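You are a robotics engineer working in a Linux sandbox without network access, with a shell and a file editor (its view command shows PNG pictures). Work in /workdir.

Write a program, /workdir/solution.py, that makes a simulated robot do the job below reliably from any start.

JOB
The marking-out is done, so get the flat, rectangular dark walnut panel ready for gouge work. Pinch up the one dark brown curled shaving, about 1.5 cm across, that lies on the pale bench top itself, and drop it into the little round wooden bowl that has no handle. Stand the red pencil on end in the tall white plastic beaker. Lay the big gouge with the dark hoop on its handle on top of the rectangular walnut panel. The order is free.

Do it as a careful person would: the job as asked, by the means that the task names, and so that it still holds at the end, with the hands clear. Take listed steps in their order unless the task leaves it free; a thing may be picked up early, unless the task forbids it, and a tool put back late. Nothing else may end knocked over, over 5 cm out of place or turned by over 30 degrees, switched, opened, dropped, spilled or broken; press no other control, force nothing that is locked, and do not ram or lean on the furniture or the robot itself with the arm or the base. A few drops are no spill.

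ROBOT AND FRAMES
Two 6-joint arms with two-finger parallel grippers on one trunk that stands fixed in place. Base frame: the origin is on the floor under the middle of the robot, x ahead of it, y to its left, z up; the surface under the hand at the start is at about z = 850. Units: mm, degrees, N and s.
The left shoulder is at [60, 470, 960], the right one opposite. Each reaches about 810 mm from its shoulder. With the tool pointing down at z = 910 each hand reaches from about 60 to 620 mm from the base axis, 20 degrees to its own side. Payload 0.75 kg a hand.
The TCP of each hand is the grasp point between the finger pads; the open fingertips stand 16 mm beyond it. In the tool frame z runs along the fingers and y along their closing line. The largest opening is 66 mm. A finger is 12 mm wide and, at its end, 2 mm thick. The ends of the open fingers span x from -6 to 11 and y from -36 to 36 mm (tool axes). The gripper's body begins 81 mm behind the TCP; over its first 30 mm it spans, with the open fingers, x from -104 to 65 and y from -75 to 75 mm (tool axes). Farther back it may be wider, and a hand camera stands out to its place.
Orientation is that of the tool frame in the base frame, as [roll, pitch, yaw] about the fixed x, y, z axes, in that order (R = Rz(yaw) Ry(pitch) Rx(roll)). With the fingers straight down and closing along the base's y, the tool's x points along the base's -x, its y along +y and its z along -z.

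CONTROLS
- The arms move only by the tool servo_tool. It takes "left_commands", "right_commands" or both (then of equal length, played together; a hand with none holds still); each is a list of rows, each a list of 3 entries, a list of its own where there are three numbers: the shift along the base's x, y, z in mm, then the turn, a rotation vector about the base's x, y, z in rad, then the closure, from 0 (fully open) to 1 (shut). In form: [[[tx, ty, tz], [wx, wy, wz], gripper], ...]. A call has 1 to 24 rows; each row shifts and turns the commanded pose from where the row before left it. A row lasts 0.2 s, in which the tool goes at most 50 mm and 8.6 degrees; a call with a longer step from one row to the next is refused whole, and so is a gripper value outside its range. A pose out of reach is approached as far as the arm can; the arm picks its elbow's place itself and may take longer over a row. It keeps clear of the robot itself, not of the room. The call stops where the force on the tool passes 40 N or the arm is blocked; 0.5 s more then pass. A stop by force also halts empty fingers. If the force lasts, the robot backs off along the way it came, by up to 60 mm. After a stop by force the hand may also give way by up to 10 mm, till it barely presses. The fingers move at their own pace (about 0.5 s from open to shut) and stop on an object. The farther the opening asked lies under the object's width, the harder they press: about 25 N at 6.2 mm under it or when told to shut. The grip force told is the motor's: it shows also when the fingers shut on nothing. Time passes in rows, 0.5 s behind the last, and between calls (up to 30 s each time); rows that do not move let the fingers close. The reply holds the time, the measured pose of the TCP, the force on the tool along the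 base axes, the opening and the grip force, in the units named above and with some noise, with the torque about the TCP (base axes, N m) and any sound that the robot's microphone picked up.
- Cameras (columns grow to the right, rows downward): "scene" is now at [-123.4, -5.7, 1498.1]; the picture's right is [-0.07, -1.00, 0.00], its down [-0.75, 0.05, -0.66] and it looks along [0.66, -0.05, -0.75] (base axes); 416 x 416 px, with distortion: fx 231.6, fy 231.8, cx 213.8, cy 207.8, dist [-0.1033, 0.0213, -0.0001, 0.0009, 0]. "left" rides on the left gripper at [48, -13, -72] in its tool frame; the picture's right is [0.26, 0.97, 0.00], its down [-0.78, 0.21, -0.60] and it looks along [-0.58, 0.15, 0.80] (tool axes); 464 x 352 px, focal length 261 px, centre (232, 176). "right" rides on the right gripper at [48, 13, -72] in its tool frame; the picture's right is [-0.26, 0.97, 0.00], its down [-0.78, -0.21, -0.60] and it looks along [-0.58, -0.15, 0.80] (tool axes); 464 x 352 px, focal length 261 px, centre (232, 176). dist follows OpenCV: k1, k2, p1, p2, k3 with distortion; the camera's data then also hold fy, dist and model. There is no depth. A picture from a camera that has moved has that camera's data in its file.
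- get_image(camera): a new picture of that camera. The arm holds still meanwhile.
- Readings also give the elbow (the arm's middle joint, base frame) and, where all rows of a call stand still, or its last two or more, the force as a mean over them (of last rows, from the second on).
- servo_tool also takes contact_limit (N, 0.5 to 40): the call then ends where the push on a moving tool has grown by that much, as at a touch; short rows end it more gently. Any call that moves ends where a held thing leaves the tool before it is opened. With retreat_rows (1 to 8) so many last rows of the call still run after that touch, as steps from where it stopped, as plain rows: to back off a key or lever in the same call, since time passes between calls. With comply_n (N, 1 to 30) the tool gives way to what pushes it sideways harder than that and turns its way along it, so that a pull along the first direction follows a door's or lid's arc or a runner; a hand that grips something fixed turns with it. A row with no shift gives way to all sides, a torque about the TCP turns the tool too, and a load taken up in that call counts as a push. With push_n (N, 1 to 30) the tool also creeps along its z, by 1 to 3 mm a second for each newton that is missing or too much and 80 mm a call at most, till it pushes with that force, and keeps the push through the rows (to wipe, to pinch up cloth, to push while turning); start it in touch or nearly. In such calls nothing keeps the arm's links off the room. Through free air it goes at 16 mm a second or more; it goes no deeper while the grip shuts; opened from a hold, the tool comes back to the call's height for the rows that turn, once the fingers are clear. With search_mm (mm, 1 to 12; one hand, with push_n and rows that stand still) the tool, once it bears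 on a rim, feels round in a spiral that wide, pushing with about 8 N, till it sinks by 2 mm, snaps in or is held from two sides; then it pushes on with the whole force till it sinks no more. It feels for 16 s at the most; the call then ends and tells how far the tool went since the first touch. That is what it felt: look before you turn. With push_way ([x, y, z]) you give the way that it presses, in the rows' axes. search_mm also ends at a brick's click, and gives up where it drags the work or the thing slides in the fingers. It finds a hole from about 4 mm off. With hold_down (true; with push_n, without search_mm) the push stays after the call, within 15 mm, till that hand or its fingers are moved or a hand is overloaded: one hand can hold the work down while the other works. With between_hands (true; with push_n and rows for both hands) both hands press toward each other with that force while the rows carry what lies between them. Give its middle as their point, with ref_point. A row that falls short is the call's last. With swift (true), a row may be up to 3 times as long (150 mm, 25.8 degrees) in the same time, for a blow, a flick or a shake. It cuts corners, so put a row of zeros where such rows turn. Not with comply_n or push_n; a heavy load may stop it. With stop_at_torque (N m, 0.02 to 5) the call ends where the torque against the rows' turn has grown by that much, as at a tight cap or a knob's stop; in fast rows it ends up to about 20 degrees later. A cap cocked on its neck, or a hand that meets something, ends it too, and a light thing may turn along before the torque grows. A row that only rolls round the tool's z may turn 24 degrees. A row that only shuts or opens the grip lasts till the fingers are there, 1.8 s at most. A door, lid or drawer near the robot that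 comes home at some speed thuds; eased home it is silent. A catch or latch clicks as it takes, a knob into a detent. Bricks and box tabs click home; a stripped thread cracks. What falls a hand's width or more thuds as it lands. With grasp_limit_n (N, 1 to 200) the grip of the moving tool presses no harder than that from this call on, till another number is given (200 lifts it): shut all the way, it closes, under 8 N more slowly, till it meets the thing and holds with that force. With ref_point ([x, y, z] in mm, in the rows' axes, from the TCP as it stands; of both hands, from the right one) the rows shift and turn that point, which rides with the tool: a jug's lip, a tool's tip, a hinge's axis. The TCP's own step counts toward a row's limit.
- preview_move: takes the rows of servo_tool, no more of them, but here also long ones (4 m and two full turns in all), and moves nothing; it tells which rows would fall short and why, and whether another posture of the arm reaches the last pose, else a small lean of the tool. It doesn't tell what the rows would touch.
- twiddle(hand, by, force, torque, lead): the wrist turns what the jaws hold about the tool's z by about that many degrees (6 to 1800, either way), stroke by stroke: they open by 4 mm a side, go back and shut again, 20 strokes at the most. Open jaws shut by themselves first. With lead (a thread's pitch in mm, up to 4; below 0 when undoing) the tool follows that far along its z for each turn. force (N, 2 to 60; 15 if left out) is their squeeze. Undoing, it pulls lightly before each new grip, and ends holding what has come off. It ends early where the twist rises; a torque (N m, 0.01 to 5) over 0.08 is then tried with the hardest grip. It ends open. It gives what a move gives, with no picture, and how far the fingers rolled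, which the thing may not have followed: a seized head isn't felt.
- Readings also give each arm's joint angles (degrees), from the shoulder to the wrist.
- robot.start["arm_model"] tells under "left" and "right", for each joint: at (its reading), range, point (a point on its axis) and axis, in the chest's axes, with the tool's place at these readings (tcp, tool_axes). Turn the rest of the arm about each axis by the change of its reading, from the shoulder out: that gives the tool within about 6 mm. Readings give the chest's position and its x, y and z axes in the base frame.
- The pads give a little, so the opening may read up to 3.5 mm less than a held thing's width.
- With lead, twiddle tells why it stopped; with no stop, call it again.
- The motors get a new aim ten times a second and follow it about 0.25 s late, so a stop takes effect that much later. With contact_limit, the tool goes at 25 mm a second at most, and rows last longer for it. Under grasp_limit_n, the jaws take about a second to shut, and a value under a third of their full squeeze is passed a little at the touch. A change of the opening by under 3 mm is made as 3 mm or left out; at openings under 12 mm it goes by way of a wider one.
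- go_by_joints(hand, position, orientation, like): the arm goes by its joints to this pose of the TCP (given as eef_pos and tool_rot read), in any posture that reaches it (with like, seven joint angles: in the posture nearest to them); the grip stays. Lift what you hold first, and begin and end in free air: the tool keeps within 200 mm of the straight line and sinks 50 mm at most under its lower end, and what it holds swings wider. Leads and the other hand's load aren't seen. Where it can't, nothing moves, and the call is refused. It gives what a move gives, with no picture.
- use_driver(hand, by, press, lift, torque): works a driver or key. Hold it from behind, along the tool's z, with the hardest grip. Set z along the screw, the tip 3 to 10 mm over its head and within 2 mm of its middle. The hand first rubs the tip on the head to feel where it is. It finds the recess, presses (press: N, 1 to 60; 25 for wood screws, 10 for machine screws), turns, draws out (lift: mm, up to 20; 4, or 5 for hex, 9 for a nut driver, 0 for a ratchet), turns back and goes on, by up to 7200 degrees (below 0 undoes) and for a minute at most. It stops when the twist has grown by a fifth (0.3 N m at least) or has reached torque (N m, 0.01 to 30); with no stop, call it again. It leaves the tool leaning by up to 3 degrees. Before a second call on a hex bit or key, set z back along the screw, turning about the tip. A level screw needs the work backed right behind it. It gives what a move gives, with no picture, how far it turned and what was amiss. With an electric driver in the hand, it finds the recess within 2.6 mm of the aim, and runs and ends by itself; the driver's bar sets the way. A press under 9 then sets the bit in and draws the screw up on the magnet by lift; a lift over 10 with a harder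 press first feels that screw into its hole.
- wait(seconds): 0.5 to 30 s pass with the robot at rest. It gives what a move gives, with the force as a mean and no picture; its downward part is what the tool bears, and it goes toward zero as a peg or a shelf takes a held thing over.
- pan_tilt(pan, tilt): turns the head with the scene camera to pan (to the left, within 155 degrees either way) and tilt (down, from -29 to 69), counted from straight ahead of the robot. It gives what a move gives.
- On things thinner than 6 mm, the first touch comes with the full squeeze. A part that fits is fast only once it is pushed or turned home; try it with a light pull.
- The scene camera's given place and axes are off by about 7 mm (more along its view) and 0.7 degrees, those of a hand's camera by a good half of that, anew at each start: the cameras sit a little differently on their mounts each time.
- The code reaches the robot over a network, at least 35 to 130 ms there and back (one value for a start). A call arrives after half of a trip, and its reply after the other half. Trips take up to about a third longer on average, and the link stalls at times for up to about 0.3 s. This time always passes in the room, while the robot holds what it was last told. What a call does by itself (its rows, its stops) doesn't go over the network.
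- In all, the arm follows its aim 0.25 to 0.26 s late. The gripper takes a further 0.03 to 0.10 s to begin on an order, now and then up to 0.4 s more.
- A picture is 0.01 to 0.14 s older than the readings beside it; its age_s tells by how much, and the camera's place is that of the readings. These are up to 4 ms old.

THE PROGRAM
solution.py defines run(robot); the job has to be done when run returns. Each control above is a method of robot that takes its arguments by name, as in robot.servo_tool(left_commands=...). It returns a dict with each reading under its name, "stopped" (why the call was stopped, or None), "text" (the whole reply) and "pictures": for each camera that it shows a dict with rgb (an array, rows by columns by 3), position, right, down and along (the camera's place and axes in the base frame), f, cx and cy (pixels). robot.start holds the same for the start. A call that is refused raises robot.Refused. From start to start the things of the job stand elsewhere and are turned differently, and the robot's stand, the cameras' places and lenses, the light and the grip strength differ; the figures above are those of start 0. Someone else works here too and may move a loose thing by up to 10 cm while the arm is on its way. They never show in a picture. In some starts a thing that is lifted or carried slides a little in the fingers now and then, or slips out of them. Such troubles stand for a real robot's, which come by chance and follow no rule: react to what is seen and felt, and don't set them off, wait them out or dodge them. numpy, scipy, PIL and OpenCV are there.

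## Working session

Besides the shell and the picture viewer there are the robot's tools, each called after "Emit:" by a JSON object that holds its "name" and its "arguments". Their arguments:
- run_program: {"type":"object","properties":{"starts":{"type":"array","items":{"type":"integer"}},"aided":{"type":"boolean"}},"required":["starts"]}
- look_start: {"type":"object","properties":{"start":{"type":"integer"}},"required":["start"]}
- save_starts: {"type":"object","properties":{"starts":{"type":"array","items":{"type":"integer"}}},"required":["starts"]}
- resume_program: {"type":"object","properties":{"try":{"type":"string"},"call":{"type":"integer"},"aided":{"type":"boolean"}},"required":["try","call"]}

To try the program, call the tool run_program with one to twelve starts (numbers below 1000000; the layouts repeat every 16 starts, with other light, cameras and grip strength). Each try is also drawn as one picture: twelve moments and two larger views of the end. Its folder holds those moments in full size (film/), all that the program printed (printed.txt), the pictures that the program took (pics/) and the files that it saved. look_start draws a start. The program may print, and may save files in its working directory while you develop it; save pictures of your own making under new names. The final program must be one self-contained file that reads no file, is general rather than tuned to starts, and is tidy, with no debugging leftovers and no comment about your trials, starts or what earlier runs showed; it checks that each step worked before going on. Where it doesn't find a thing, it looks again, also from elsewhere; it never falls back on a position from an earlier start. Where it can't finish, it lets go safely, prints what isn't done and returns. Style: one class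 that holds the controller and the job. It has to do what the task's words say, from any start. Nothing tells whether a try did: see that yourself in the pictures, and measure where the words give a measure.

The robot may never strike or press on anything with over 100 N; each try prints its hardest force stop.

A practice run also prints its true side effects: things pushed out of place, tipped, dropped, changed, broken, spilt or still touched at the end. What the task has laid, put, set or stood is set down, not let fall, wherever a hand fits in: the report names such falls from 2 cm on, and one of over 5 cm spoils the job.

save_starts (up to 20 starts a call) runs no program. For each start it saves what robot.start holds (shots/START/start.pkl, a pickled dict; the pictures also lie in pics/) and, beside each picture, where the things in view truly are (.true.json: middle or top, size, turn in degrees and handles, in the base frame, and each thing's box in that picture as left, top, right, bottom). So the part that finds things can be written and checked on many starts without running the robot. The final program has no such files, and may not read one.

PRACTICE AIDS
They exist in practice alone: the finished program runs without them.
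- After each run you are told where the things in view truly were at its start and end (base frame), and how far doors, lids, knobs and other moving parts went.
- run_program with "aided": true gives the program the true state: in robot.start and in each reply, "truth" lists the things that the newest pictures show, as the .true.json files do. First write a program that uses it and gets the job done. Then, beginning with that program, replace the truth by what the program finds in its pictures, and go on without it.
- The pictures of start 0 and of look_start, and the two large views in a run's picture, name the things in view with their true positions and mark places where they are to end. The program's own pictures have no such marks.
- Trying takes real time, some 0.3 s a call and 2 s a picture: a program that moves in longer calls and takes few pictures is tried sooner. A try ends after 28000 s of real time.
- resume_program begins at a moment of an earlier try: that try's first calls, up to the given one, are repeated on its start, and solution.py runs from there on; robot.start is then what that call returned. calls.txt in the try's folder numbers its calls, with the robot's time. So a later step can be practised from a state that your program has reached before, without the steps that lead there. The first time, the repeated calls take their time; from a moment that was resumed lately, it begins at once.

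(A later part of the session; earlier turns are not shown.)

```bash
cd /workdir; cat src/20_cam.py src/30_cal.py
```

```text
    # ------------------------------------------------------------------ cameras

    def make_view(self, picture, arm=None):
        """A picture with its camera; a hand's picture also has the joints as they were read."""
        view = Record(
            rgb=picture["rgb"].astype(np.float32), arm=arm, position=np.array(picture["position"]),
            axes=np.column_stack([picture[k] for k in ("right", "down", "along")]),
            focal=np.array([picture["f"], picture.get("fy", picture["f"])]),
            centre=np.array([picture["cx"], picture["cy"]]) - 0.5,
            dist=np.array(picture.get("dist", np.zeros(5)), float),
            free=np.ones(picture["rgb"].shape[:2], np.uint8))
        if arm:
            axes = view.axes @ arm.lens_axes.T
            view.joints = self.inverse(arm, view.position - axes @ arm.lens, axes)
            view.opening = self.reading[arm.name + "_width"]
            self.correct_view(view)
        return view

    def hand_view(self, arm):
        view = self.make_view(self.robot.get_image(camera=arm.name)["pictures"][arm.name], arm)
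        if arm.tips is not None and view.opening > WIDEST - 3:
            self.learn_from(view)
        return view

    def scene_view(self):
        """A picture from the head, with the arms and their loads masked out."""
        view = self.make_view(self.robot.get_image(camera="scene")["pictures"]["scene"])
        for arm in self.arms.values():
            centres, radii = self.balls(arm, self.joints(arm), arm.opening, arm.load)
            local = (centres - self.scene_shift - view.position) @ view.axes
            for pixel, size in zip(self.to_pixels(view, local), (radii + 14) * view.focal[0] / local[:, 2]):
                cv2.circle(view.free, pixel.round().astype(int), max(int(size), 1), 0, -1)
        return view

    @staticmethod
    def mount(arm, errors):
        """The hand camera's place and axes in the tool frame."""
        return arm.lens + errors[6:9], Rotation.from_rotvec(errors[9:]).as_matrix() @ arm.lens_axes

    def camera_pose(self, arm, joints, errors):
        position, axes = self.forward(arm, joints + errors[:6])[:2]
        lens, lens_axes = self.mount(arm, errors)
        return position + axes @ lens, axes @ lens_axes

    def correct_view(self, view):
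        """Gives a hand's view its calibrated place, and masks out the fingers."""
        arm = view.arm
        view.position, view.axes = self.camera_pose(arm, view.joints, arm.errors)
        lens, lens_axes = self.mount(arm, arm.errors)
        covered = np.zeros_like(view.free)
        for outline in self.finger_outlines(view.opening, 60):
            if view.opening < WIDEST - 10:       # the fingers' roots then stand in the view
                outline = np.vstack([outline, outline[1] + [0, 70, 0], outline[1] - [0, 70, 0]])
            pixels = self.to_pixels(view, (outline - lens) @ lens_axes)
            cv2.fillConvexPoly(covered, cv2.convexHull(pixels.round().astype(np.int32)), 1)
        view.free = 1 - cv2.dilate(covered, np.ones((9, 9), np.uint8))

    @staticmethod
    def finger_outlines(opening, length):
        """Four points along each finger's outline, round its tip, in the tool frame."""
        back = TIP + [TIP_HALF_WIDTH, opening / 2, 0]
        front = TIP + [-TIP_HALF_WIDTH, opening / 2, 0]
        outline = np.array([back + FINGER_BACK * length, back, front, front + FINGER_FRONT * length])
        return np.array([outline, outline * [1, -1, 1]])

    @staticmethod
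    def to_pixels(view, points):
        """Pixels of points in the camera's own frame; what lies behind it goes far outside."""
        x, y = np.moveaxis(points[..., :2] / np.maximum(points[..., 2:], 1e-3), -1, 0)
        k1, k2, p1, p2, k3 = view.dist
        r2 = np.minimum(x * x + y * y, 3.0)
        gain = 1 + r2 * (k1 + r2 * (k2 + r2 * k3))
        bent = np.stack([x * gain + 2 * p1 * x * y + p2 * (r2 + 2 * x * x),
                         y * gain + 2 * p2 * x * y + p1 * (r2 + 2 * y * y)], axis=-1)
        return np.clip(bent * view.focal + view.centre, -1e4, 1e4)

    def sample(self, view, image, points):
        """An image's values at these points, and which of the points the view shows."""
        pixels = self.to_pixels(view, (points - view.position) @ view.axes)
        where = [pixels[..., 1], pixels[..., 0]]
        return (map_coordinates(image, where, order=1),
                map_coordinates(view.free, where, order=0) > 0)

    def plan_view(self, view, image, centre, half, step):
        """An image redrawn as a map of the level plane through centre: rows along y, columns x."""
        x, y = np.meshgrid(*[np.arange(-h, h + step / 2, step) for h in np.broadcast_to(half, 2)])
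        points = centre + np.dstack([x, y, 0 * x])
        local = (points - view.position) @ view.axes
        pixels = self.to_pixels(view, local).astype(np.float32)
        shown = cv2.remap(view.free, pixels, None, cv2.INTER_NEAREST) > 0
        shown &= view.position[2] - centre[2] > 0.35 * np.linalg.norm(local, axis=-1)
        if shown.any():
            image = blur(image, max(0.3, 0.35 * step * view.focal[0] / np.median(local[shown, 2])))
        drawn = cv2.remap(image, pixels, None, cv2.INTER_LINEAR, borderMode=cv2.BORDER_REPLICATE)
        return drawn, shown, points

    def tones(self, view):
        """Lightness, redness and yellowness as log ratios to the bare bench."""
        logs = np.log(blur(view.rgb, 0.6) + 4)
        tones = np.dstack([logs.mean(axis=2), logs[..., 0] - logs[..., 1], logs[..., 1] - logs[..., 2]])
        drawn, shown, _ = self.plan_view(view, tones, np.array([420, 0, BENCH]), (170, 600), 5)
        seen = drawn[shown] if shown.sum() > 30 else tones[view.free > 0]
        return tones - np.median(seen[seen[:, 0] > np.percentile(seen[:, 0], 80) - 0.4], axis=0)

    # ------------------------------------------------------------------ calibration

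    def find_fingertips(self, arm, views):
        """Fits the open fingers' outline to the pictures, which tells how the camera sits."""
        view = views[0]
        light = blur(np.max([v.rgb.mean(axis=2) for v in views], axis=0), 0.8)
        light = ramp(light, 40, np.percentile(light, 70))
        outlines = self.finger_outlines(WIDEST, 18)
        share = np.linspace(0.1, 0.9, 12)[:, None, None, None]
        points = outlines[:, :-1] + share * np.diff(outlines, axis=1)

        def pixels(tool_points, shift):
            return self.to_pixels(view, (tool_points - arm.lens - shift) @ arm.lens_axes)

        corners = pixels(outlines, 0)
        outward = np.diff(corners, axis=1)[..., ::-1] * [1, -1]
        outward /= np.linalg.norm(outward, axis=-1, keepdims=True)
        inward = corners.mean(axis=1, keepdims=True) - corners[:, 1:]
        outward *= -np.sign((outward * inward).sum(axis=-1, keepdims=True))

        def mismatch(shift, gap):
            edge = pixels(points, shift)
            inside, outside = [map_coordinates(light, (edge + s * outward).T[::-1], order=1)
                               for s in (-gap, gap)]
            return (inside - outside).mean()

        shift = min(product(np.arange(-10.0, 11, 2), repeat=3), key=lambda s: mismatch(np.array(s), 4))
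        for gap in (3, 1):
            simplex = np.vstack([shift, shift + np.eye(3)])
            shift = minimize(mismatch, shift, args=(gap,), method="Nelder-Mead",
                             options={"initial_simplex": simplex, "xatol": 0.05}).x
        arm.tips = pixels(outlines[:, 1:3], shift)
        arm.errors[6:9] = shift

    def grain(self, view, centre):
        """The bench's fine pattern as a map, and where the map is bare bench."""
        drawn, shown, points = self.plan_view(view, self.tones(view), centre, 230, 1.0)
        soft = blur(drawn, 2)
        bare = shown & (soft[..., 0] > -0.6) & (abs(soft[..., 1]) < 0.1) & (abs(soft[..., 2]) < 0.13)
        bare &= np.linalg.norm(points - view.position, axis=-1) < 480
        bare = cv2.erode(bare.astype(np.uint8), np.ones((7, 7), np.uint8))
        light = drawn[..., 0] * bare
        fine, coarse = [blur(light, s) / (blur(bare, s) + 1e-3) for s in (0.9, 3.5)]
        return np.clip(fine - coarse, -0.06, 0.06) * bare, bare, points

    def tie_views(self, new, old, search):
        """Pairs of rays, each in its camera's frame, that meet on the same mark on the bench."""
        centre = self.aim_point(new)
        grain, bare, points = self.grain(new, centre)
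        other, other_bare, _ = self.grain(old, centre)
        half, rim = 18, 18 + search
        usable = cv2.blur((bare & other_bare).astype(np.float32), (2 * half + 1,) * 2) > 0.9
        usable[:rim] = usable[-rim:] = usable[:, :rim] = usable[:, -rim:] = False
        marks = cv2.goodFeaturesToTrack(grain, 60, 0.02, 16, mask=usable.astype(np.uint8), blockSize=9)
        pairs = []
        for col, row in [] if marks is None else marks[:, 0].astype(int):
            fit = cv2.matchTemplate(other[row - rim:row + rim + 1, col - rim:col + rim + 1],
                                    grain[row - half:row + half + 1, col - half:col + half + 1],
                                    cv2.TM_CCOEFF_NORMED)
            _, best, _, (i, j) = cv2.minMaxLoc(fit)
            if best < 0.5 or not (0 < i < 2 * search and 0 < j < 2 * search):
                continue
            fraction = [(c - a) / (2 * (2 * b - a - c) + 1e-9)
                        for a, b, c in (fit[j, i - 1:i + 2], fit[j - 1:j + 2, i])]
            if cv2.circle(fit, (i, j), 5, 0, -1).max() < best - 0.08:
                shift = np.append(np.array([i, j]) + fraction - search, 0)
                pairs.append([points[row, col], points[row, col] + shift])
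        if len(pairs) >= 4:
            here, there = np.swapaxes(pairs, 0, 1)
            new.arm.ties.append([(v.joints, (p - v.position) @ v.axes) for v, p in ((new, here), (old, there))])

    @staticmethod
    def aim_point(view):
        """The place on the bench that a hand's view shows best."""
        ray = view.axes @ [0, -0.25, 1]
        return view.position + ray * (view.position[2] - BENCH) / max(-ray[2], 0.4)

    def fit_errors(self, arm):
        """Finds the joints' and the camera mount's errors with which all the pictures agree."""
        spread = np.array([0.7 * DEG] * 3 + [2.5 * DEG] * 3 + [3.0] * 3 + [0.4 * DEG] * 3)
        corners = self.finger_outlines(WIDEST, 1)[:, 1:3]

        def on_bench(joints, rays, errors):
            position, axes = self.camera_pose(arm, joints, errors)
            rays = rays @ axes.T
            return position[:2] + rays[:, :2] * (BENCH - position[2]) / rays[:, 2:]

        def misfit(scaled):
            errors = scaled * spread
            lens, lens_axes = self.mount(arm, errors)
            tips = self.to_pixels(arm.views[0], (corners - lens) @ lens_axes) - arm.tips
            gaps = [(on_bench(*a, errors) - on_bench(*b, errors)).ravel() for a, b in arm.ties]
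            return np.concatenate([np.tile(scaled / 3, 9), np.tile(tips.ravel(), 4)] + gaps)

        scaled = arm.errors / spread
        for loss in ("soft_l1", "cauchy"):
            scaled = least_squares(misfit, scaled, loss=loss, f_scale=1.5, max_nfev=25).x
        arm.errors = scaled * spread
        for view in arm.views:
            self.correct_view(view)

    def learn_from(self, view, search=14):
        """Adds a view with open fingers to its arm's calibration."""
        arm = view.arm
        centre = self.aim_point(view)
        for old in sorted(arm.views, key=lambda v: np.linalg.norm(self.aim_point(v) - centre))[:3]:
            self.tie_views(view, old, search)
        arm.views.append(view)
        self.fit_errors(arm)
```

```bash
cd /workdir; cat src/40_see.py src/50_plan.py
```

```text
    # ------------------------------------------------------------------ finding things

    def colours(self, view):
        """How well each pixel fits each of the things' colours, from 0 to 1."""
        light, red, yellow = np.moveaxis(self.tones(view), -1, 0)
        cool = -(red + yellow)
        size = int(12 * view.focal[0] / np.linalg.norm(self.aim_point(view) - view.position)) * 2 + 3
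        narrow = cv2.morphologyEx(red, cv2.MORPH_TOPHAT, np.ones((size, size), np.uint8))
        return {
            "walnut": ramp(red, 0.06, 0.13) * ramp(light, -0.15, -0.35) * ramp(yellow, 0.25, 0.15),
            "amber": ramp(yellow, 0.1, 0.27) * ramp(red, 0.05, 0.15),
            "steel": ramp(cool, -0.04, 0.08) * ramp(light, -0.2, -0.45),
            "red": ramp(np.minimum(narrow, red + 0.04 - yellow), 0.02, 0.1) * ramp(light, -1.7, -1.4),
            "hollow": ramp(light, -0.5, -0.9) * ramp(cool, 0.05, -0.03) * ramp(yellow, 0.24, 0.15),
            "white": ramp(cool, 0.14, 0.26) * ramp(light, -0.8, -0.5)}

    def match(self, view, colours, patches, centre, reach, yaws, step):
        """Slides and turns a pattern over a view; gives the best fit, place and yaw, and the share seen."""
        size = int(max(np.hypot(abs(x) + a, abs(y) + b) + r for _, _, x, y, a, b, r in patches) / step) + 1
        half = (np.ceil(np.asarray(reach) / step) + size) * step
        maps = {}
        for name in {patch[0] for patch in patches}:
            drawn, shown, points = self.plan_view(view, colours[name.split()[-1]], centre, half, step)
            maps[name] = (-2 * drawn if name.startswith("not") else 2 * drawn - 1) * shown
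        inner = np.s_[size:-size, size:-size]
        grid = np.dstack(np.meshgrid(*[np.arange(-size, size + 1) * step] * 2))
        best = None
        for yaw in yaws:
            u, v = np.moveaxis(grid @ turn(2, yaw)[:2, :2], -1, 0)
            kernels = dict.fromkeys(maps, 0)
            for name, weight, x, y, half_x, half_y, rounding in patches:
                edge = box_distance(u - x, v - y, half_x, half_y) - rounding
                kernels[name] += weight * ramp(edge, step / 2, -step / 2).astype(np.float32)
            body = sum(kernel for name, kernel in kernels.items() if not name.startswith("not"))
            fit = sum(cv2.filter2D(maps[name], -1, kernels[name]) for name in maps)[inner] / body.sum()
            row, col = np.unravel_index(fit.argmax(), fit.shape)
            if best is None or fit[row, col] > best.fit:
                seen = (shown[row:row + 2 * size + 1, col:col + 2 * size + 1] * body).sum() / body.sum()
                best = Record(fit=fit[row, col], place=points[inner][row, col], yaw=yaw, seen=seen)
        return best

    def locate(self, view, name, near=None, reach=130, floor=BENCH):
        """Where a view shows a thing (its place on the floor it stands on, and its yaw), or None."""
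        height, angles, patches = LOOKS[name]
        colours = self.colours(view)
        centre, reach = (WORK_CENTRE, WORK_HALF) if near is None else (near[:2], reach)
        found = self.match(view, colours, patches, np.append(centre, floor + height), reach,
                           np.multiply(angles, DEG), 3.0)
        yaws = found.yaw + (np.linspace(-4, 4, 11) * DEG if len(angles) > 1 else np.zeros(1))
        found = self.match(view, colours, patches, found.place, 7, yaws, 1.0)
        found.place[2] = floor
        self.last_found = found
        return found if found.seen > 0.3 and found.fit > 0.2 * found.seen else None

    def locate_shavings(self, view):
        """Small, longish, dark brown things that lie by themselves on bare bench; the likeliest first."""
        step = 0.7
        tones, shown, points = self.plan_view(view, self.tones(view), self.aim_point(view) + 2 * UP, 210, step)
        light = tones[..., 0]
        ground = cv2.medianBlur(np.uint8(ramp(light, -2, 0.55) * 255), 41) / 100 - 2
        depth = ground - light
        count, labels, stats, _ = cv2.connectedComponentsWithStats(np.uint8((depth > 0.33) & shown))
        found = []
        for label in range(1, count):
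            left, top, width, height, area = stats[label]
            if not 12 < area * step ** 2 < 220 or min(left, top) < 6:
                continue
            window = np.s_[top - 6:top + height + 6, left - 6:left + width + 6]
            blob = labels[window] == label
            around = cv2.dilate(np.uint8(blob), np.ones((11, 11), np.uint8)) > 0
            darkness = np.percentile(depth[window][blob], 85)
            core = blob & (depth[window] > darkness / 2)
            spots = points[window][core]
            spread, directions = np.linalg.eigh(np.cov(spots[:, :2].T))
            width, length = np.sqrt(12 * spread)
            redness = np.median(tones[window][core, 1])
            if (shown[window][around].all() and ground[window][blob].mean() > -0.65 and darkness > 0.45
                    and 8 < length < 26 and width < 12 and redness > 0.02
                    and np.all(abs(spots[0, :2] - WORK_CENTRE) < WORK_HALF)):
                found.append(Record(
                    place=np.append(spots.mean(axis=0)[:2], BENCH), yaw=np.arctan2(*directions[::-1, 1]),
                    fit=darkness * min(length, 16) / 16, dbg=(darkness, length, width, redness)))
        return sorted(found, key=lambda thing: -thing.fit)

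    # ------------------------------------------------------------------ planning

    def balls(self, arm, joints, opening, load=None):
        """Centres and radii of balls that cover the fingers, the hand, the arm and its load."""
        position, axes, elbow, wrist = self.forward(arm, joints)
        outline = self.finger_outlines(opening + 4, 62)
        share = np.linspace(0, 1, 6)[:, None, None, None]
        fingers = (outline[:, 1:3] + share * (outline[:, [0, 3]] - outline[:, 1:3])).reshape(-1, 3)
        roots = [[15, side * (opening / 2 + 18), -60, 18] for side in (-1, 1)]
        carried = np.zeros((0, 4)) if load is None else load.balls
        local = np.vstack([np.column_stack([fingers, np.full(FINGER_BALLS, 2.0)]), roots, HAND_BALLS, carried])
        hand = position[..., None, :] + local[:, :3] @ np.swapaxes(axes, -1, -2)
        share = np.linspace(0, 0.85, 7)[:, None]
        links = [elbow[..., None, :] + share * (end - elbow)[..., None, :] for end in (wrist, arm.shoulder)]
        return np.concatenate([hand] + links, axis=-2), np.concatenate([local[:, 3], np.full(14, 34.0)])

    def clearance(self, arm, joints, opening, load=None, ignore=()):
        """How far an arm keeps from everything. Ignoring "bench" lets only its fingers go there."""
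        centres, radii = self.balls(arm, joints, opening, load)
        height = centres[..., 2] - BENCH
        gap = height.copy()
        if "bench" in ignore:
            gap[..., :FINGER_BALLS] = np.inf

        def keep_from(level_gap, top):
            over = height - top
            inside = np.minimum(np.maximum(level_gap, over), 0)
            np.minimum(gap, np.hypot(np.maximum(level_gap, 0), np.maximum(over, 0)) + inside, out=gap)

        for name, (half_x, half_y, rounding, top) in SOLIDS.items():
            thing = self.things.get(name)
            if thing and name not in ignore and not (load and load.name == name):
                x, y, _ = np.moveaxis((centres - thing.place) @ turn(2, thing.yaw), -1, 0)
                level_gap = box_distance(x, y, half_x, half_y) - rounding
                hollow = "inside " + name in ignore
                keep_from(abs(level_gap + 1.5) - 1.5 if hollow else level_gap, top + thing.place[2] - BENCH)
        far = max([540] + [thing.place[0] for thing in self.things.values()]) + 65
        keep_from(far - centres[..., 0], CLUTTER_HEIGHT)
        keep_from(centres[..., 1] * np.sign(arm.shoulder[1]) + PARK[1] - 90, 1000)
        return (gap - radii).min(axis=-1)

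    @staticmethod
    def strain(arm, joints):
        """A cost for awkward postures; infinite for those that the arm cannot hold."""
        margin = np.minimum(joints - arm.limits[0], arm.limits[1] - joints).min(axis=-1) / DEG
        bend, wrist = (joints[..., 2] - arm.kink) / DEG, joints[..., 4] / DEG
        cost = ramp(margin, 20, 0) ** 2 + 3 * ramp(bend, 45, 15) ** 2 + 2 * ramp(wrist, 45, 15) ** 2
        return np.where((margin > 4) & (bend > 16) & (wrist > 16), cost, np.inf)

    def cost(self, arm, position, axes, opening, least, load=None, ignore=()):
        """What poses cost in strain and nearness; infinite where the clearance is under least."""
        joints = self.inverse(arm, position, axes)
        cost = self.strain(arm, joints)
        fine = np.isfinite(cost)
        gap = self.clearance(arm, joints[fine], opening, load, ignore)
        cost[fine] += np.where(gap >= least, 3 * ramp(gap, least + 22, least) ** 2, np.inf)
        return cost

    def route(self, arm, goal):
        """Postures that lead to the goal by straight joint moves, well clear of everything."""
        def gaps(joints):
            return self.clearance(arm, joints, arm.opening, arm.load)

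        ends = np.array([self.joints(arm), goal])
        tightest = gaps(ends).min()
        if gaps(np.linspace(*ends, 60)).min() >= min(35, tightest - 2):
            return [goal]
        position, axes = self.forward(arm, ends)[:2]
        nodes = [ends]
        for rise, back in product((30, 70, 140, 220), (0, 0.6)):
            inward = (arm.shoulder - position) * [1, 1, 0]
            inward *= back * rise / np.linalg.norm(inward, axis=1, keepdims=True)
            nodes.append(self.inverse(arm, position + rise * UP + inward, axes))
        spare = ends[0] + self.random.random((300, 1)) * (ends[1] - ends[0])
        spare += self.random.normal(size=(300, 6)) * np.array([15, 20, 20, 20, 20, 20]) * DEG
        nodes = np.vstack(nodes + [spare])
        fine = np.isfinite(self.strain(arm, nodes)) & (gaps(nodes) > min(35, tightest))
        fine[:2] = True
        nodes = nodes[fine][:40]
        costs = np.zeros((len(nodes),) * 2)
        for i, node in enumerate(nodes[:-1]):
            gap = gaps(np.linspace(node, nodes[i + 1:], 36))
            length = np.linalg.norm((nodes[i + 1:] - node) * [3, 3, 2, 1, 1, 0.5], axis=1) + 0.15
            costs[i, i + 1:] = np.where(gap.min(axis=0) >= min(12, tightest - 2),
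                                        length * (1 + 30 * (ramp(gap, 35, 0) ** 2).mean(axis=0)), 0)
        total, before = dijkstra(costs, directed=False, indices=0, return_predecessors=True)
        if np.isinf(total[1]):
            raise RuntimeError("no clear way for the %s arm" % arm.name)
        way = [1]
        while before[way[0]] > 0:
            way.insert(0, before[way[0]])
        return nodes[way]

    def plan_look(self, arm, target, distance, slant=None):
        """A posture whose camera shows the target; slant asks for a yaw (from outward) and a pitch."""
        outward = np.arctan2(*(target - arm.shoulder)[1::-1])
        yaw, pitch, roll, further = choices(np.arange(-165, 180, 15) * DEG, np.arange(-30, 36, 10) * DEG,
                                            np.array([-15, 0, 15]) * DEG, [0, 40, 90, 150])
        axes = tool_axes(outward + yaw, pitch, roll)
        shut = arm.opening < WIDEST - 10
        sight = axes @ arm.lens_axes @ [0, -0.42 if shut else -0.27, 1]
        sight /= np.linalg.norm(sight, axis=1, keepdims=True)
        position = target - sight * (distance + further)[:, None] - axes @ arm.lens
        cost = self.cost(arm, position, axes, arm.opening, 25 if arm.tips is not None else 55, arm.load)
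        cost += further / 60 + 4 * abs(roll)
        if slant:
            cost += 3 * abs(yaw - slant[0] * DEG) + 8 * abs(pitch - slant[1] * DEG)
        else:
            moved = np.nan_to_num(self.inverse(arm, position, axes) - self.joints(arm))
            cost += 12 * (1 + sight[:, 2]) + 0.4 * np.linalg.norm(moved, axis=1)
        best = cost.argmin()
        return self.inverse(arm, position[best], axes[best]) if np.isfinite(cost[best]) else None

    def pick_cost(self, arm, name, position, axes, opening):
        """What it costs to hover over these grasps with open fingers, take hold and lift."""
        own = ("bench", name)
        return (self.cost(arm, position, axes, opening, 4, ignore=own)
                + self.cost(arm, position - HOVER * axes[..., 2], axes, WIDEST, 4, ignore=own) / 2
                + self.cost(arm, position + LIFT * UP, axes, opening, 4, ignore=own) / 2)

    @staticmethod
    def best_grasp(cost, position, axes, **more):
        best = cost.argmin()
        return Record(cost=cost[best], position=position[best], axes=axes[best],
                      **{key: value[best] for key, value in more.items()})

    def plan_shaving_grasp(self, arm, shaving):
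        flip, skew, pitch = choices([0, np.pi], np.arange(-90, 90, 15) * DEG, np.arange(-20, 21, 10) * DEG)
        axes = tool_axes(shaving.yaw + flip + skew, pitch)
        position = shaving.place + (TIP_HALF_WIDTH * abs(np.sin(pitch)))[:, None] * UP - axes @ TIP
        cost = self.pick_cost(arm, "shaving", position, axes, SHAVING_OPENING) + 5 * abs(skew) + 8 * abs(pitch)
        cost += 0.3 * abs(np.nan_to_num(self.inverse(arm, position, axes)[:, 5]))
        return self.best_grasp(cost, position, axes)

    @staticmethod
    def held_pencil(angle, grip, length):
        """A pencil that runs from grip in the tool frame, at angle from the tool's z toward its x."""
        way = np.array([np.sin(angle), 0, np.cos(angle)])
        points = grip + np.linspace(length - 2 * PENCIL_HALF, length, 10)[:, None] * way
        return Record(name="pencil", angle=angle, grip=grip, length=length, end=points[-1],
                      balls=np.column_stack([points, np.full(10, 4.0)]))

    def plan_insertion(self, arm, load):
        """The pose that stands the held pencil on the beaker's floor, leaning away from the hand."""
        yaw, lean = choices(np.arange(0, 360, 10) * DEG, np.array([4, 7, 10]) * DEG)
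        axes = tool_axes(yaw, lean - load.angle)
        beaker = self.things["beaker"].place
        position = beaker + BEAKER_FLOOR * UP - axes @ load.end
        cost = (self.cost(arm, position, axes, PENCIL_RELEASE, 0, ignore=("inside beaker", "pencil"))
                + self.cost(arm, position + OVER_RIM * UP, axes, 8, 12, load))
        return self.best_grasp(cost, position, axes)

    def plan_pencil_grasp(self, arm, pencil):
        """A slanting grasp near one end, with the rest of the pencil in view of the hand's camera."""
        flip, pitch, inset = choices([0, np.pi], np.array([20, 25, 30, 35, 40]) * DEG, [0, 8])
        axes = tool_axes(pencil.yaw + flip, pitch)
        grip = PENCIL_GRIP - inset
        point = pencil.place + grip[:, None] * heading(pencil.yaw + flip) + 4 * UP
        depth = (4 - TIP_HALF_WIDTH * np.sin(pitch)) / np.cos(pitch)
        pinch = TIP - depth[:, None] * UP
        position = point - np.einsum("nij,nj->ni", axes, pinch)
        loads = [self.held_pencil(np.pi / 2 - a, p, g + PENCIL_HALF) for a, p, g in zip(pitch, pinch, grip)]
        cost = self.pick_cost(arm, "pencil", position, axes, PENCIL_OPENING)
        cost += 5 * abs(pitch - 30 * DEG) + inset / 8
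        for i in np.flatnonzero(np.isfinite(cost)):
            cost[i] += self.plan_insertion(arm, loads[i]).cost
        return self.best_grasp(cost, position, axes, load=loads)

    @staticmethod
    def held_gouge(gouge, position, axes):
        """The gouge as a load, when it is taken where it lies by a tool in this pose."""
        points = gouge.place + HANDLE_AXIS * UP + np.linspace(-102, 102, 9)[:, None] * heading(gouge.yaw)
        return Record(name="gouge", balls=np.column_stack([(points - position) @ axes, np.full(9, 15.0)]),
                      foot=(gouge.place - position) @ axes, axes=turn(2, -gouge.yaw) @ axes)

    def plan_laying(self, arm, load):
        """The pose that lays the held gouge along the panel, the same side up as it lay before."""
        panel = self.things["panel"]
        flip, skew, aside = choices([0, np.pi], np.arange(-30, 31, 10) * DEG, [0, -15, 15])
        axes = turn(2, panel.yaw + flip + skew) @ load.axes
        middle = panel.place + SOLIDS["panel"][3] * UP + aside[:, None] * heading(panel.yaw + np.pi / 2)
        position = middle - axes @ load.foot
        own = ("panel", "gouge")
        cost = (self.cost(arm, position, axes, GOUGE_OPENING, 8, ignore=own)
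                + self.cost(arm, position + LIFT * UP, axes, 30, 10, load) / 2
                + self.cost(arm, position - HOVER * axes[..., 2], axes, GOUGE_OPENING, 8, ignore=own) / 2)
        cost += 2 * skew ** 2 + abs(aside) / 10
        return self.best_grasp(cost + 0.2 * abs(wrap(panel.yaw + flip + skew - self.things["gouge"].yaw)),
                               position, axes)

    def plan_gouge_grasp(self, arm, gouge):
        """A grasp round the handle near the balance point, slanting no more than the reach needs."""
        flip, pitch, roll, along = choices([0, np.pi], np.arange(-40, 41, 5) * DEG,
                                           np.arange(-30, 31, 5) * DEG, GOUGE_GRIP - np.array([0, 12, 24]))
        axes = tool_axes(gouge.yaw + flip, pitch, roll)
        room = HANDLE_AXIS - 1.5 - (GOUGE_OPENING / 2 + 2) * abs(np.sin(roll))
        depth = (room / np.cos(roll) - TIP_HALF_WIDTH * abs(np.sin(pitch))) / np.cos(pitch)
        point = gouge.place + along[:, None] * heading(gouge.yaw) + HANDLE_AXIS * UP
        position = point - np.einsum("nij,nj->ni", axes, TIP - depth[:, None] * UP)
        cost = self.pick_cost(arm, "gouge", position, axes, GOUGE_OPENING)
        cost += 3 * pitch ** 2 + 3 * np.minimum(pitch, 0) ** 2 + 14 * roll ** 2 + (GOUGE_GRIP - along) / 12
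        loads = [None] * len(cost)
        total = np.full(len(cost), np.inf)
        for i in np.argsort(cost):
            if cost[i] >= total.min():
                break
            loads[i] = self.held_gouge(gouge, position[i], axes[i])
            total[i] = cost[i] + self.plan_laying(arm, loads[i]).cost
        return self.best_grasp(total, position, axes, load=loads, dbg=np.c_[flip/DEG, pitch/DEG, roll/DEG, along, depth])
```

```bash
cd /workdir; cat tools/probe_base.py tools/offl.py tools/t_plan.py tools/t_scene.py tools/grid.py tools/fric.py; cat solution.py | sed -n 1,200p | tail -60
```

```text
import pickle, time
class B:
    def __init__(s,robot):
        s.robot=robot; s.r=robot.start; s.log=[('start',robot.start)]
        s.K={h:Kin(robot.start,h) for h in ('left','right')}
        s.cmd={h:(np.array(s.r[h+'_eef_pos']),RR(s.r,h)) for h in s.K}; s.g={h:0. for h in s.K}
    def play(s,h,poses,**kw):
        rows=[]; p0,R0=s.cmd[h]
        for p,R in poses:
            rows.append([list(map(float,p-p0)),list(map(float,Rot.from_matrix(R@R0.T).as_rotvec())),s.g[h]]); p0,R0=p,R
        for i in range(0,len(rows),24):
            s.r=s.robot.servo_tool(**{h+'_commands':rows[i:i+24]},**kw)
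            if s.r['stopped']: print('STOPPED',s.r['stopped'])
        s.cmd[h]=(p0,R0); s.log.append(('move',s.r,h,p0,R0))
        return s.r
    def line(s,h,p,R=None,step=35,**kw):
        p0,R0=s.cmd[h]; p=np.array(p,float); R=R0 if R is None else R
        w=Rot.from_matrix(R@R0.T).as_rotvec()
        n=int(max(1,np.ceil(np.linalg.norm(p-p0)/step),np.ceil(np.degrees(np.linalg.norm(w))/7.5)))
        return s.play(h,[(p0+(p-p0)*k/n,Rot.from_rotvec(w*k/n).as_matrix()@R0) for k in range(1,n+1)],**kw)
    def joint(s,h,p,R):
        K=s.K[h]; qn=J(s.r,h); near=lambda L:min(L,key=lambda q:np.abs(q-qn).sum())
        q0=near(K.ik(*s.cmd[h])); L=K.ik(p,R)
        if not L: print('no ik',h,p); return None
        q1=near(L)
        n=1
        while True:
            P=[K.fk(q0+(q1-q0)*k/n)[:2] for k in range(n+1)]
            if all(np.linalg.norm(a[0]-b[0])<42 and Rot.from_matrix(a[1]@b[1].T).magnitude()<np.radians(8) for a,b in zip(P,P[1:])): break
            n+=1
        return s.play(h,P[1:])
    def err(s,h):
        p,R=s.cmd[h]; return np.round(np.array(s.r[h+'_eef_pos'])-p,1),np.round(np.degrees(Rot.from_matrix(RR(s.r,h)@R.T).as_rotvec()),1)
    def pic(s,c):
        r=s.robot.get_image(camera=c); s.log.append((c,r,s.r)); return r
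    def save(s): pickle.dump(s.log,open('log.pkl','wb'))
D=np.diag([-1.,1,-1])
def ori(yaw=0,pitch=0,roll=0):
    return rz(np.radians(yaw))@ry(np.radians(pitch))@rx(np.radians(roll))@D
import sys, glob, pickle, time, types, numpy as np, cv2
np.set_printoptions(precision=1,suppress=True,linewidth=200)
src=''.join(open(f).read() for f in sorted(glob.glob('/workdir/src/[0-8]*.py')))
S=types.ModuleType('S'); exec(compile(src,'core','exec'),S.__dict__)
def job(start): return S.BenchJob(types.SimpleNamespace(start=start))
import sys; sys.path.insert(0,'tools')
from offl import *
import json
np.set_printoptions(precision=0)
N={'panel':'walnut panel','gouge':'hooped carving gouge','pencil':'pencil','bowl':'small wooden bowl','beaker':'white plastic beaker'}
for s in range(16):
    d=pickle.load(open(f'shots/{s}/start.pkl','rb')); j=job(d); T={t['name']:t for t in json.load(open(f'shots/{s}/pics/000_scene.true.json'))['things']}
    for n in N: j.things[n]=S.Record(place=np.array(T[N[n]]['centre'][:2]+[850.]),yaw=np.radians(T[N[n]]['yaw']))
    o='%2d'%s; t0=time.time()
    for h,arm in j.arms.items():
        g=j.plan_gouge_grasp(arm,j.things['gouge']); o+=' | G%s %.1f'%(h[0],g.cost)
        if np.isfinite(g.cost): o+=' %s q3 %.0f'%(g.dbg,np.degrees(j.inverse(arm,g.position,g.axes))[2])
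    for h,arm in j.arms.items():
        g=j.plan_pencil_grasp(arm,j.things['pencil']); o+=' | P%s %.1f'%(h[0],g.cost)
        if np.isfinite(g.cost) and h=='right':
            i=j.plan_insertion(arm,g.load); q=j.inverse(arm,i.position,i.axes)
            o+=' a%.0f L%.0f %s ins %s gap %.0f'%(np.degrees(g.load.angle),g.load.length,np.degrees(j.inverse(arm,g.position,g.axes))[3:],np.degrees(q)[3:],j.clearance(arm,q,18,None,("inside beaker","pencil")))
    print(o,'%.1fs'%(time.time()-t0))
import sys; sys.path.insert(0,'tools')
from offl import *
import json
np.set_printoptions(precision=2)
N={'panel':'walnut panel','gouge':'hooped carving gouge','pencil':'pencil','bowl':'small wooden bowl','beaker':'white plastic beaker'}
F={n:[] for n in N}; Fa={n:[] for n in N}; E={n:[] for n in N}
for s in range(36):
    d=pickle.load(open(f'shots/{s}/start.pkl','rb')); j=job(d); T={t['name']:t for t in json.load(open(f'shots/{s}/pics/000_scene.true.json'))['things']}
    v=j.make_view(d['pictures']['scene']); es={}
    for n in N:
        r=j.locate(v,n); f=j.last_found; t=T[N[n]]; e=f.place[:2]-t['centre'][:2]; m=360 if n=='gouge' else 180
        dy=(np.degrees(f.yaw)-t['yaw']+m/2)%m-m/2 if n in('panel','gouge','pencil') else 0
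        if not r or np.hypot(*e)>40 or abs(dy)>5: print(s,n,'%.2f'%f.fit,e,dy)
        F[n].append(f.fit); es[n]=np.r_[e,dy]
        # best false match, with the thing masked out
        u=j.to_pixels(v,(f.place+[0,0,S.LOOKS[n][0]]-v.position)@v.axes); old=v.free.copy(); b=t['box']; v.free[b[1]-6:b[3]+6,b[0]-6:b[2]+6]=0
        j.locate(v,n); g=j.last_found; Fa[n].append((round(float(g.fit),2),round(float(g.seen),2),s,*g.place[:2].astype(int).tolist())); v.free=old
    for n in N: E[n].append(es[n]-np.r_[np.mean([es[k][:2] for k in N],0),0])
for n in N: print(n,'fit',np.percentile(F[n],[0,10,50,100]),'false',sorted(Fa[n])[-2:],'bias',np.mean(E[n],0),'sd',np.std(E[n],0))
import sys, cv2, numpy as np, os
# usage: grid.py out scale cols files...
out,sc,cols=sys.argv[1],float(sys.argv[2]),int(sys.argv[3])
ims=[]
for f in sys.argv[4:]:
    im=cv2.imread(f); im=cv2.resize(im,None,fx=sc,fy=sc,interpolation=cv2.INTER_CUBIC if sc>=1 else cv2.INTER_AREA)
    cv2.putText(im,os.path.basename(f)[:-4],(3,14),0,0.5,(0,255,0),1); ims.append(im)
H=max(i.shape[0] for i in ims); W=max(i.shape[1] for i in ims)
rows=-(-len(ims)//cols); G=np.zeros((rows*H,cols*W,3),np.uint8)
for k,i in enumerate(ims): G[k//cols*H:k//cols*H+i.shape[0],k%cols*W:k%cols*W+i.shape[1]]=i
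cv2.imwrite(out,G)
import sys; sys.path.insert(0,'tools')
from kin import *
import pickle
np.set_printoptions(precision=2,suppress=True,linewidth=200)
rows=[]
for run in ['004_start0','004_start2','004_start5','005_start5']:
    L=pickle.load(open(f'runs/{run}/log.pkl','rb')); st=L[0][1]; K={h:Kin(st,h) for h in('left','right')}
    prev={h:J(st,h) for h in K}
    for e in L:
        if e[0]!='move': continue
        _,r,h,p,R=e
        if r['stopped']: break
        q=J(r,h); near=lambda S:min(S,key=lambda a:np.abs(a-q).sum())
        qm=near(K[h].ik(r[h+'_eef_pos'],RR(r,h))); qc=near(K[h].ik(p,R))
        if p[2]>865: rows.append((np.degrees(qc-qm),np.degrees(qm-prev[h])))
        prev[h]=qm
E=np.array([r[0] for r in rows]); Dq=np.array([r[1] for r in rows])
for j in range(6):
    for nm,m in (('big+',Dq[:,j]>3),('big-',Dq[:,j]<-3),('sm+',(Dq[:,j]>0.15)&(Dq[:,j]<3)),('sm-',(Dq[:,j]<-0.15)&(Dq[:,j]>-3))):
        if m.sum(): print(j,nm,m.sum(),np.percentile(E[m,j],[10,50,90]),end=' | ')
    print()
        M=(rz(yaw)@ry(fo)).T@R; out=[]
        for k in (1,-1):
            q=np.array([s.sg*yaw,up-s.off,fo-up+s.off,s.sg*np.arctan2(k*M[1,2],k*M[0,2]),k*np.arccos(np.clip(M[2,2],-1,1)),s.sg*np.arctan2(k*M[2,1],-k*M[2,0])])
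            if np.all(q>=s.lim[:,0]) and np.all(q<=s.lim[:,1]): out.append(q)
        return out
def J(r,h): return np.radians(np.array(r[h+'_joint angles'])[[0,1,3,4,5,6]])
def RR(r,h): return Rot.from_euler('xyz',r[h+'_tool_rot'],degrees=True).as_matrix()
import pickle, time
class B:
    def __init__(s,robot):
        s.robot=robot; s.r=robot.start; s.log=[('start',robot.start)]
        s.K={h:Kin(robot.start,h) for h in ('left','right')}
        s.cmd={h:(np.array(s.r[h+'_eef_pos']),RR(s.r,h)) for h in s.K}; s.g={h:0. for h in s.K}
    def play(s,h,poses,**kw):
        rows=[]; p0,R0=s.cmd[h]
        for p,R in poses:
            rows.append([list(map(float,p-p0)),list(map(float,Rot.from_matrix(R@R0.T).as_rotvec())),s.g[h]]); p0,R0=p,R
        for i in range(0,len(rows),24):
            s.r=s.robot.servo_tool(**{h+'_commands':rows[i:i+24]},**kw)
            if s.r['stopped']: print('STOPPED',s.r['stopped'])
        s.cmd[h]=(p0,R0); s.log.append(('move',s.r,h,p0,R0))
        return s.r
    def line(s,h,p,R=None,step=35,**kw):
        p0,R0=s.cmd[h]; p=np.array(p,float); R=R0 if R is None else R
        w=Rot.from_matrix(R@R0.T).as_rotvec()
        n=int(max(1,np.ceil(np.linalg.norm(p-p0)/step),np.ceil(np.degrees(np.linalg.norm(w))/7.5)))
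        return s.play(h,[(p0+(p-p0)*k/n,Rot.from_rotvec(w*k/n).as_matrix()@R0) for k in range(1,n+1)],**kw)
    def joint(s,h,p,R):
        K=s.K[h]; qn=J(s.r,h); near=lambda L:min(L,key=lambda q:np.abs(q-qn).sum())
        q0=near(K.ik(*s.cmd[h])); L=K.ik(p,R)
        if not L: print('no ik',h,p); return None
        q1=near(L)
        n=1
        while True:
            P=[K.fk(q0+(q1-q0)*k/n)[:2] for k in range(n+1)]
            if all(np.linalg.norm(a[0]-b[0])<42 and Rot.from_matrix(a[1]@b[1].T).magnitude()<np.radians(8) for a,b in zip(P,P[1:])): break
            n+=1
        return s.play(h,P[1:])
    def err(s,h):
        p,R=s.cmd[h]; return np.round(np.array(s.r[h+'_eef_pos'])-p,1),np.round(np.degrees(Rot.from_matrix(RR(s.r,h)@R.T).as_rotvec()),1)
    def pic(s,c):
        r=s.robot.get_image(camera=c); s.log.append((c,r,s.r)); return r
    def save(s): pickle.dump(s.log,open('log.pkl','wb'))
D=np.diag([-1.,1,-1])
def ori(yaw=0,pitch=0,roll=0):
    return rz(np.radians(yaw))@ry(np.radians(pitch))@rx(np.radians(roll))@D
def run(robot):
    b=B(robot); np.set_printoptions(precision=2,suppress=True,linewidth=200)
    h='left'; K=b.K[h]; out=[]
    for p,R in [([330,400,1000.],ori(0,0,0)),([560,120,1000.],ori(-90,-20,-20))]:
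        b.joint(h,np.array(p),R)
        near=lambda S:min(S,key=lambda a:np.abs(a-J(b.r,h)).sum())
        q0=near(K.ik(*b.cmd[h]))
        seq=list(np.arange(1,7)*0.5)+list(3-np.arange(1,13)*0.5)+list(-3+np.arange(1,13)*0.5)+[-3,3,-3,0]
        for d in seq:
            qc=q0+np.radians(d)*np.array([1,-1,1,1,1,1])
            b.line(h,*K.fk(qc)[:2])
            qm=near(K.ik(b.r[h+'_eef_pos'],RR(b.r,h)))
            out.append((d,np.degrees(qc-qm)*[1,-1,1,1,1,1],b.r[h+'_wrist_force']))
    pickle.dump(out,open('fr.pkl','wb'))
```

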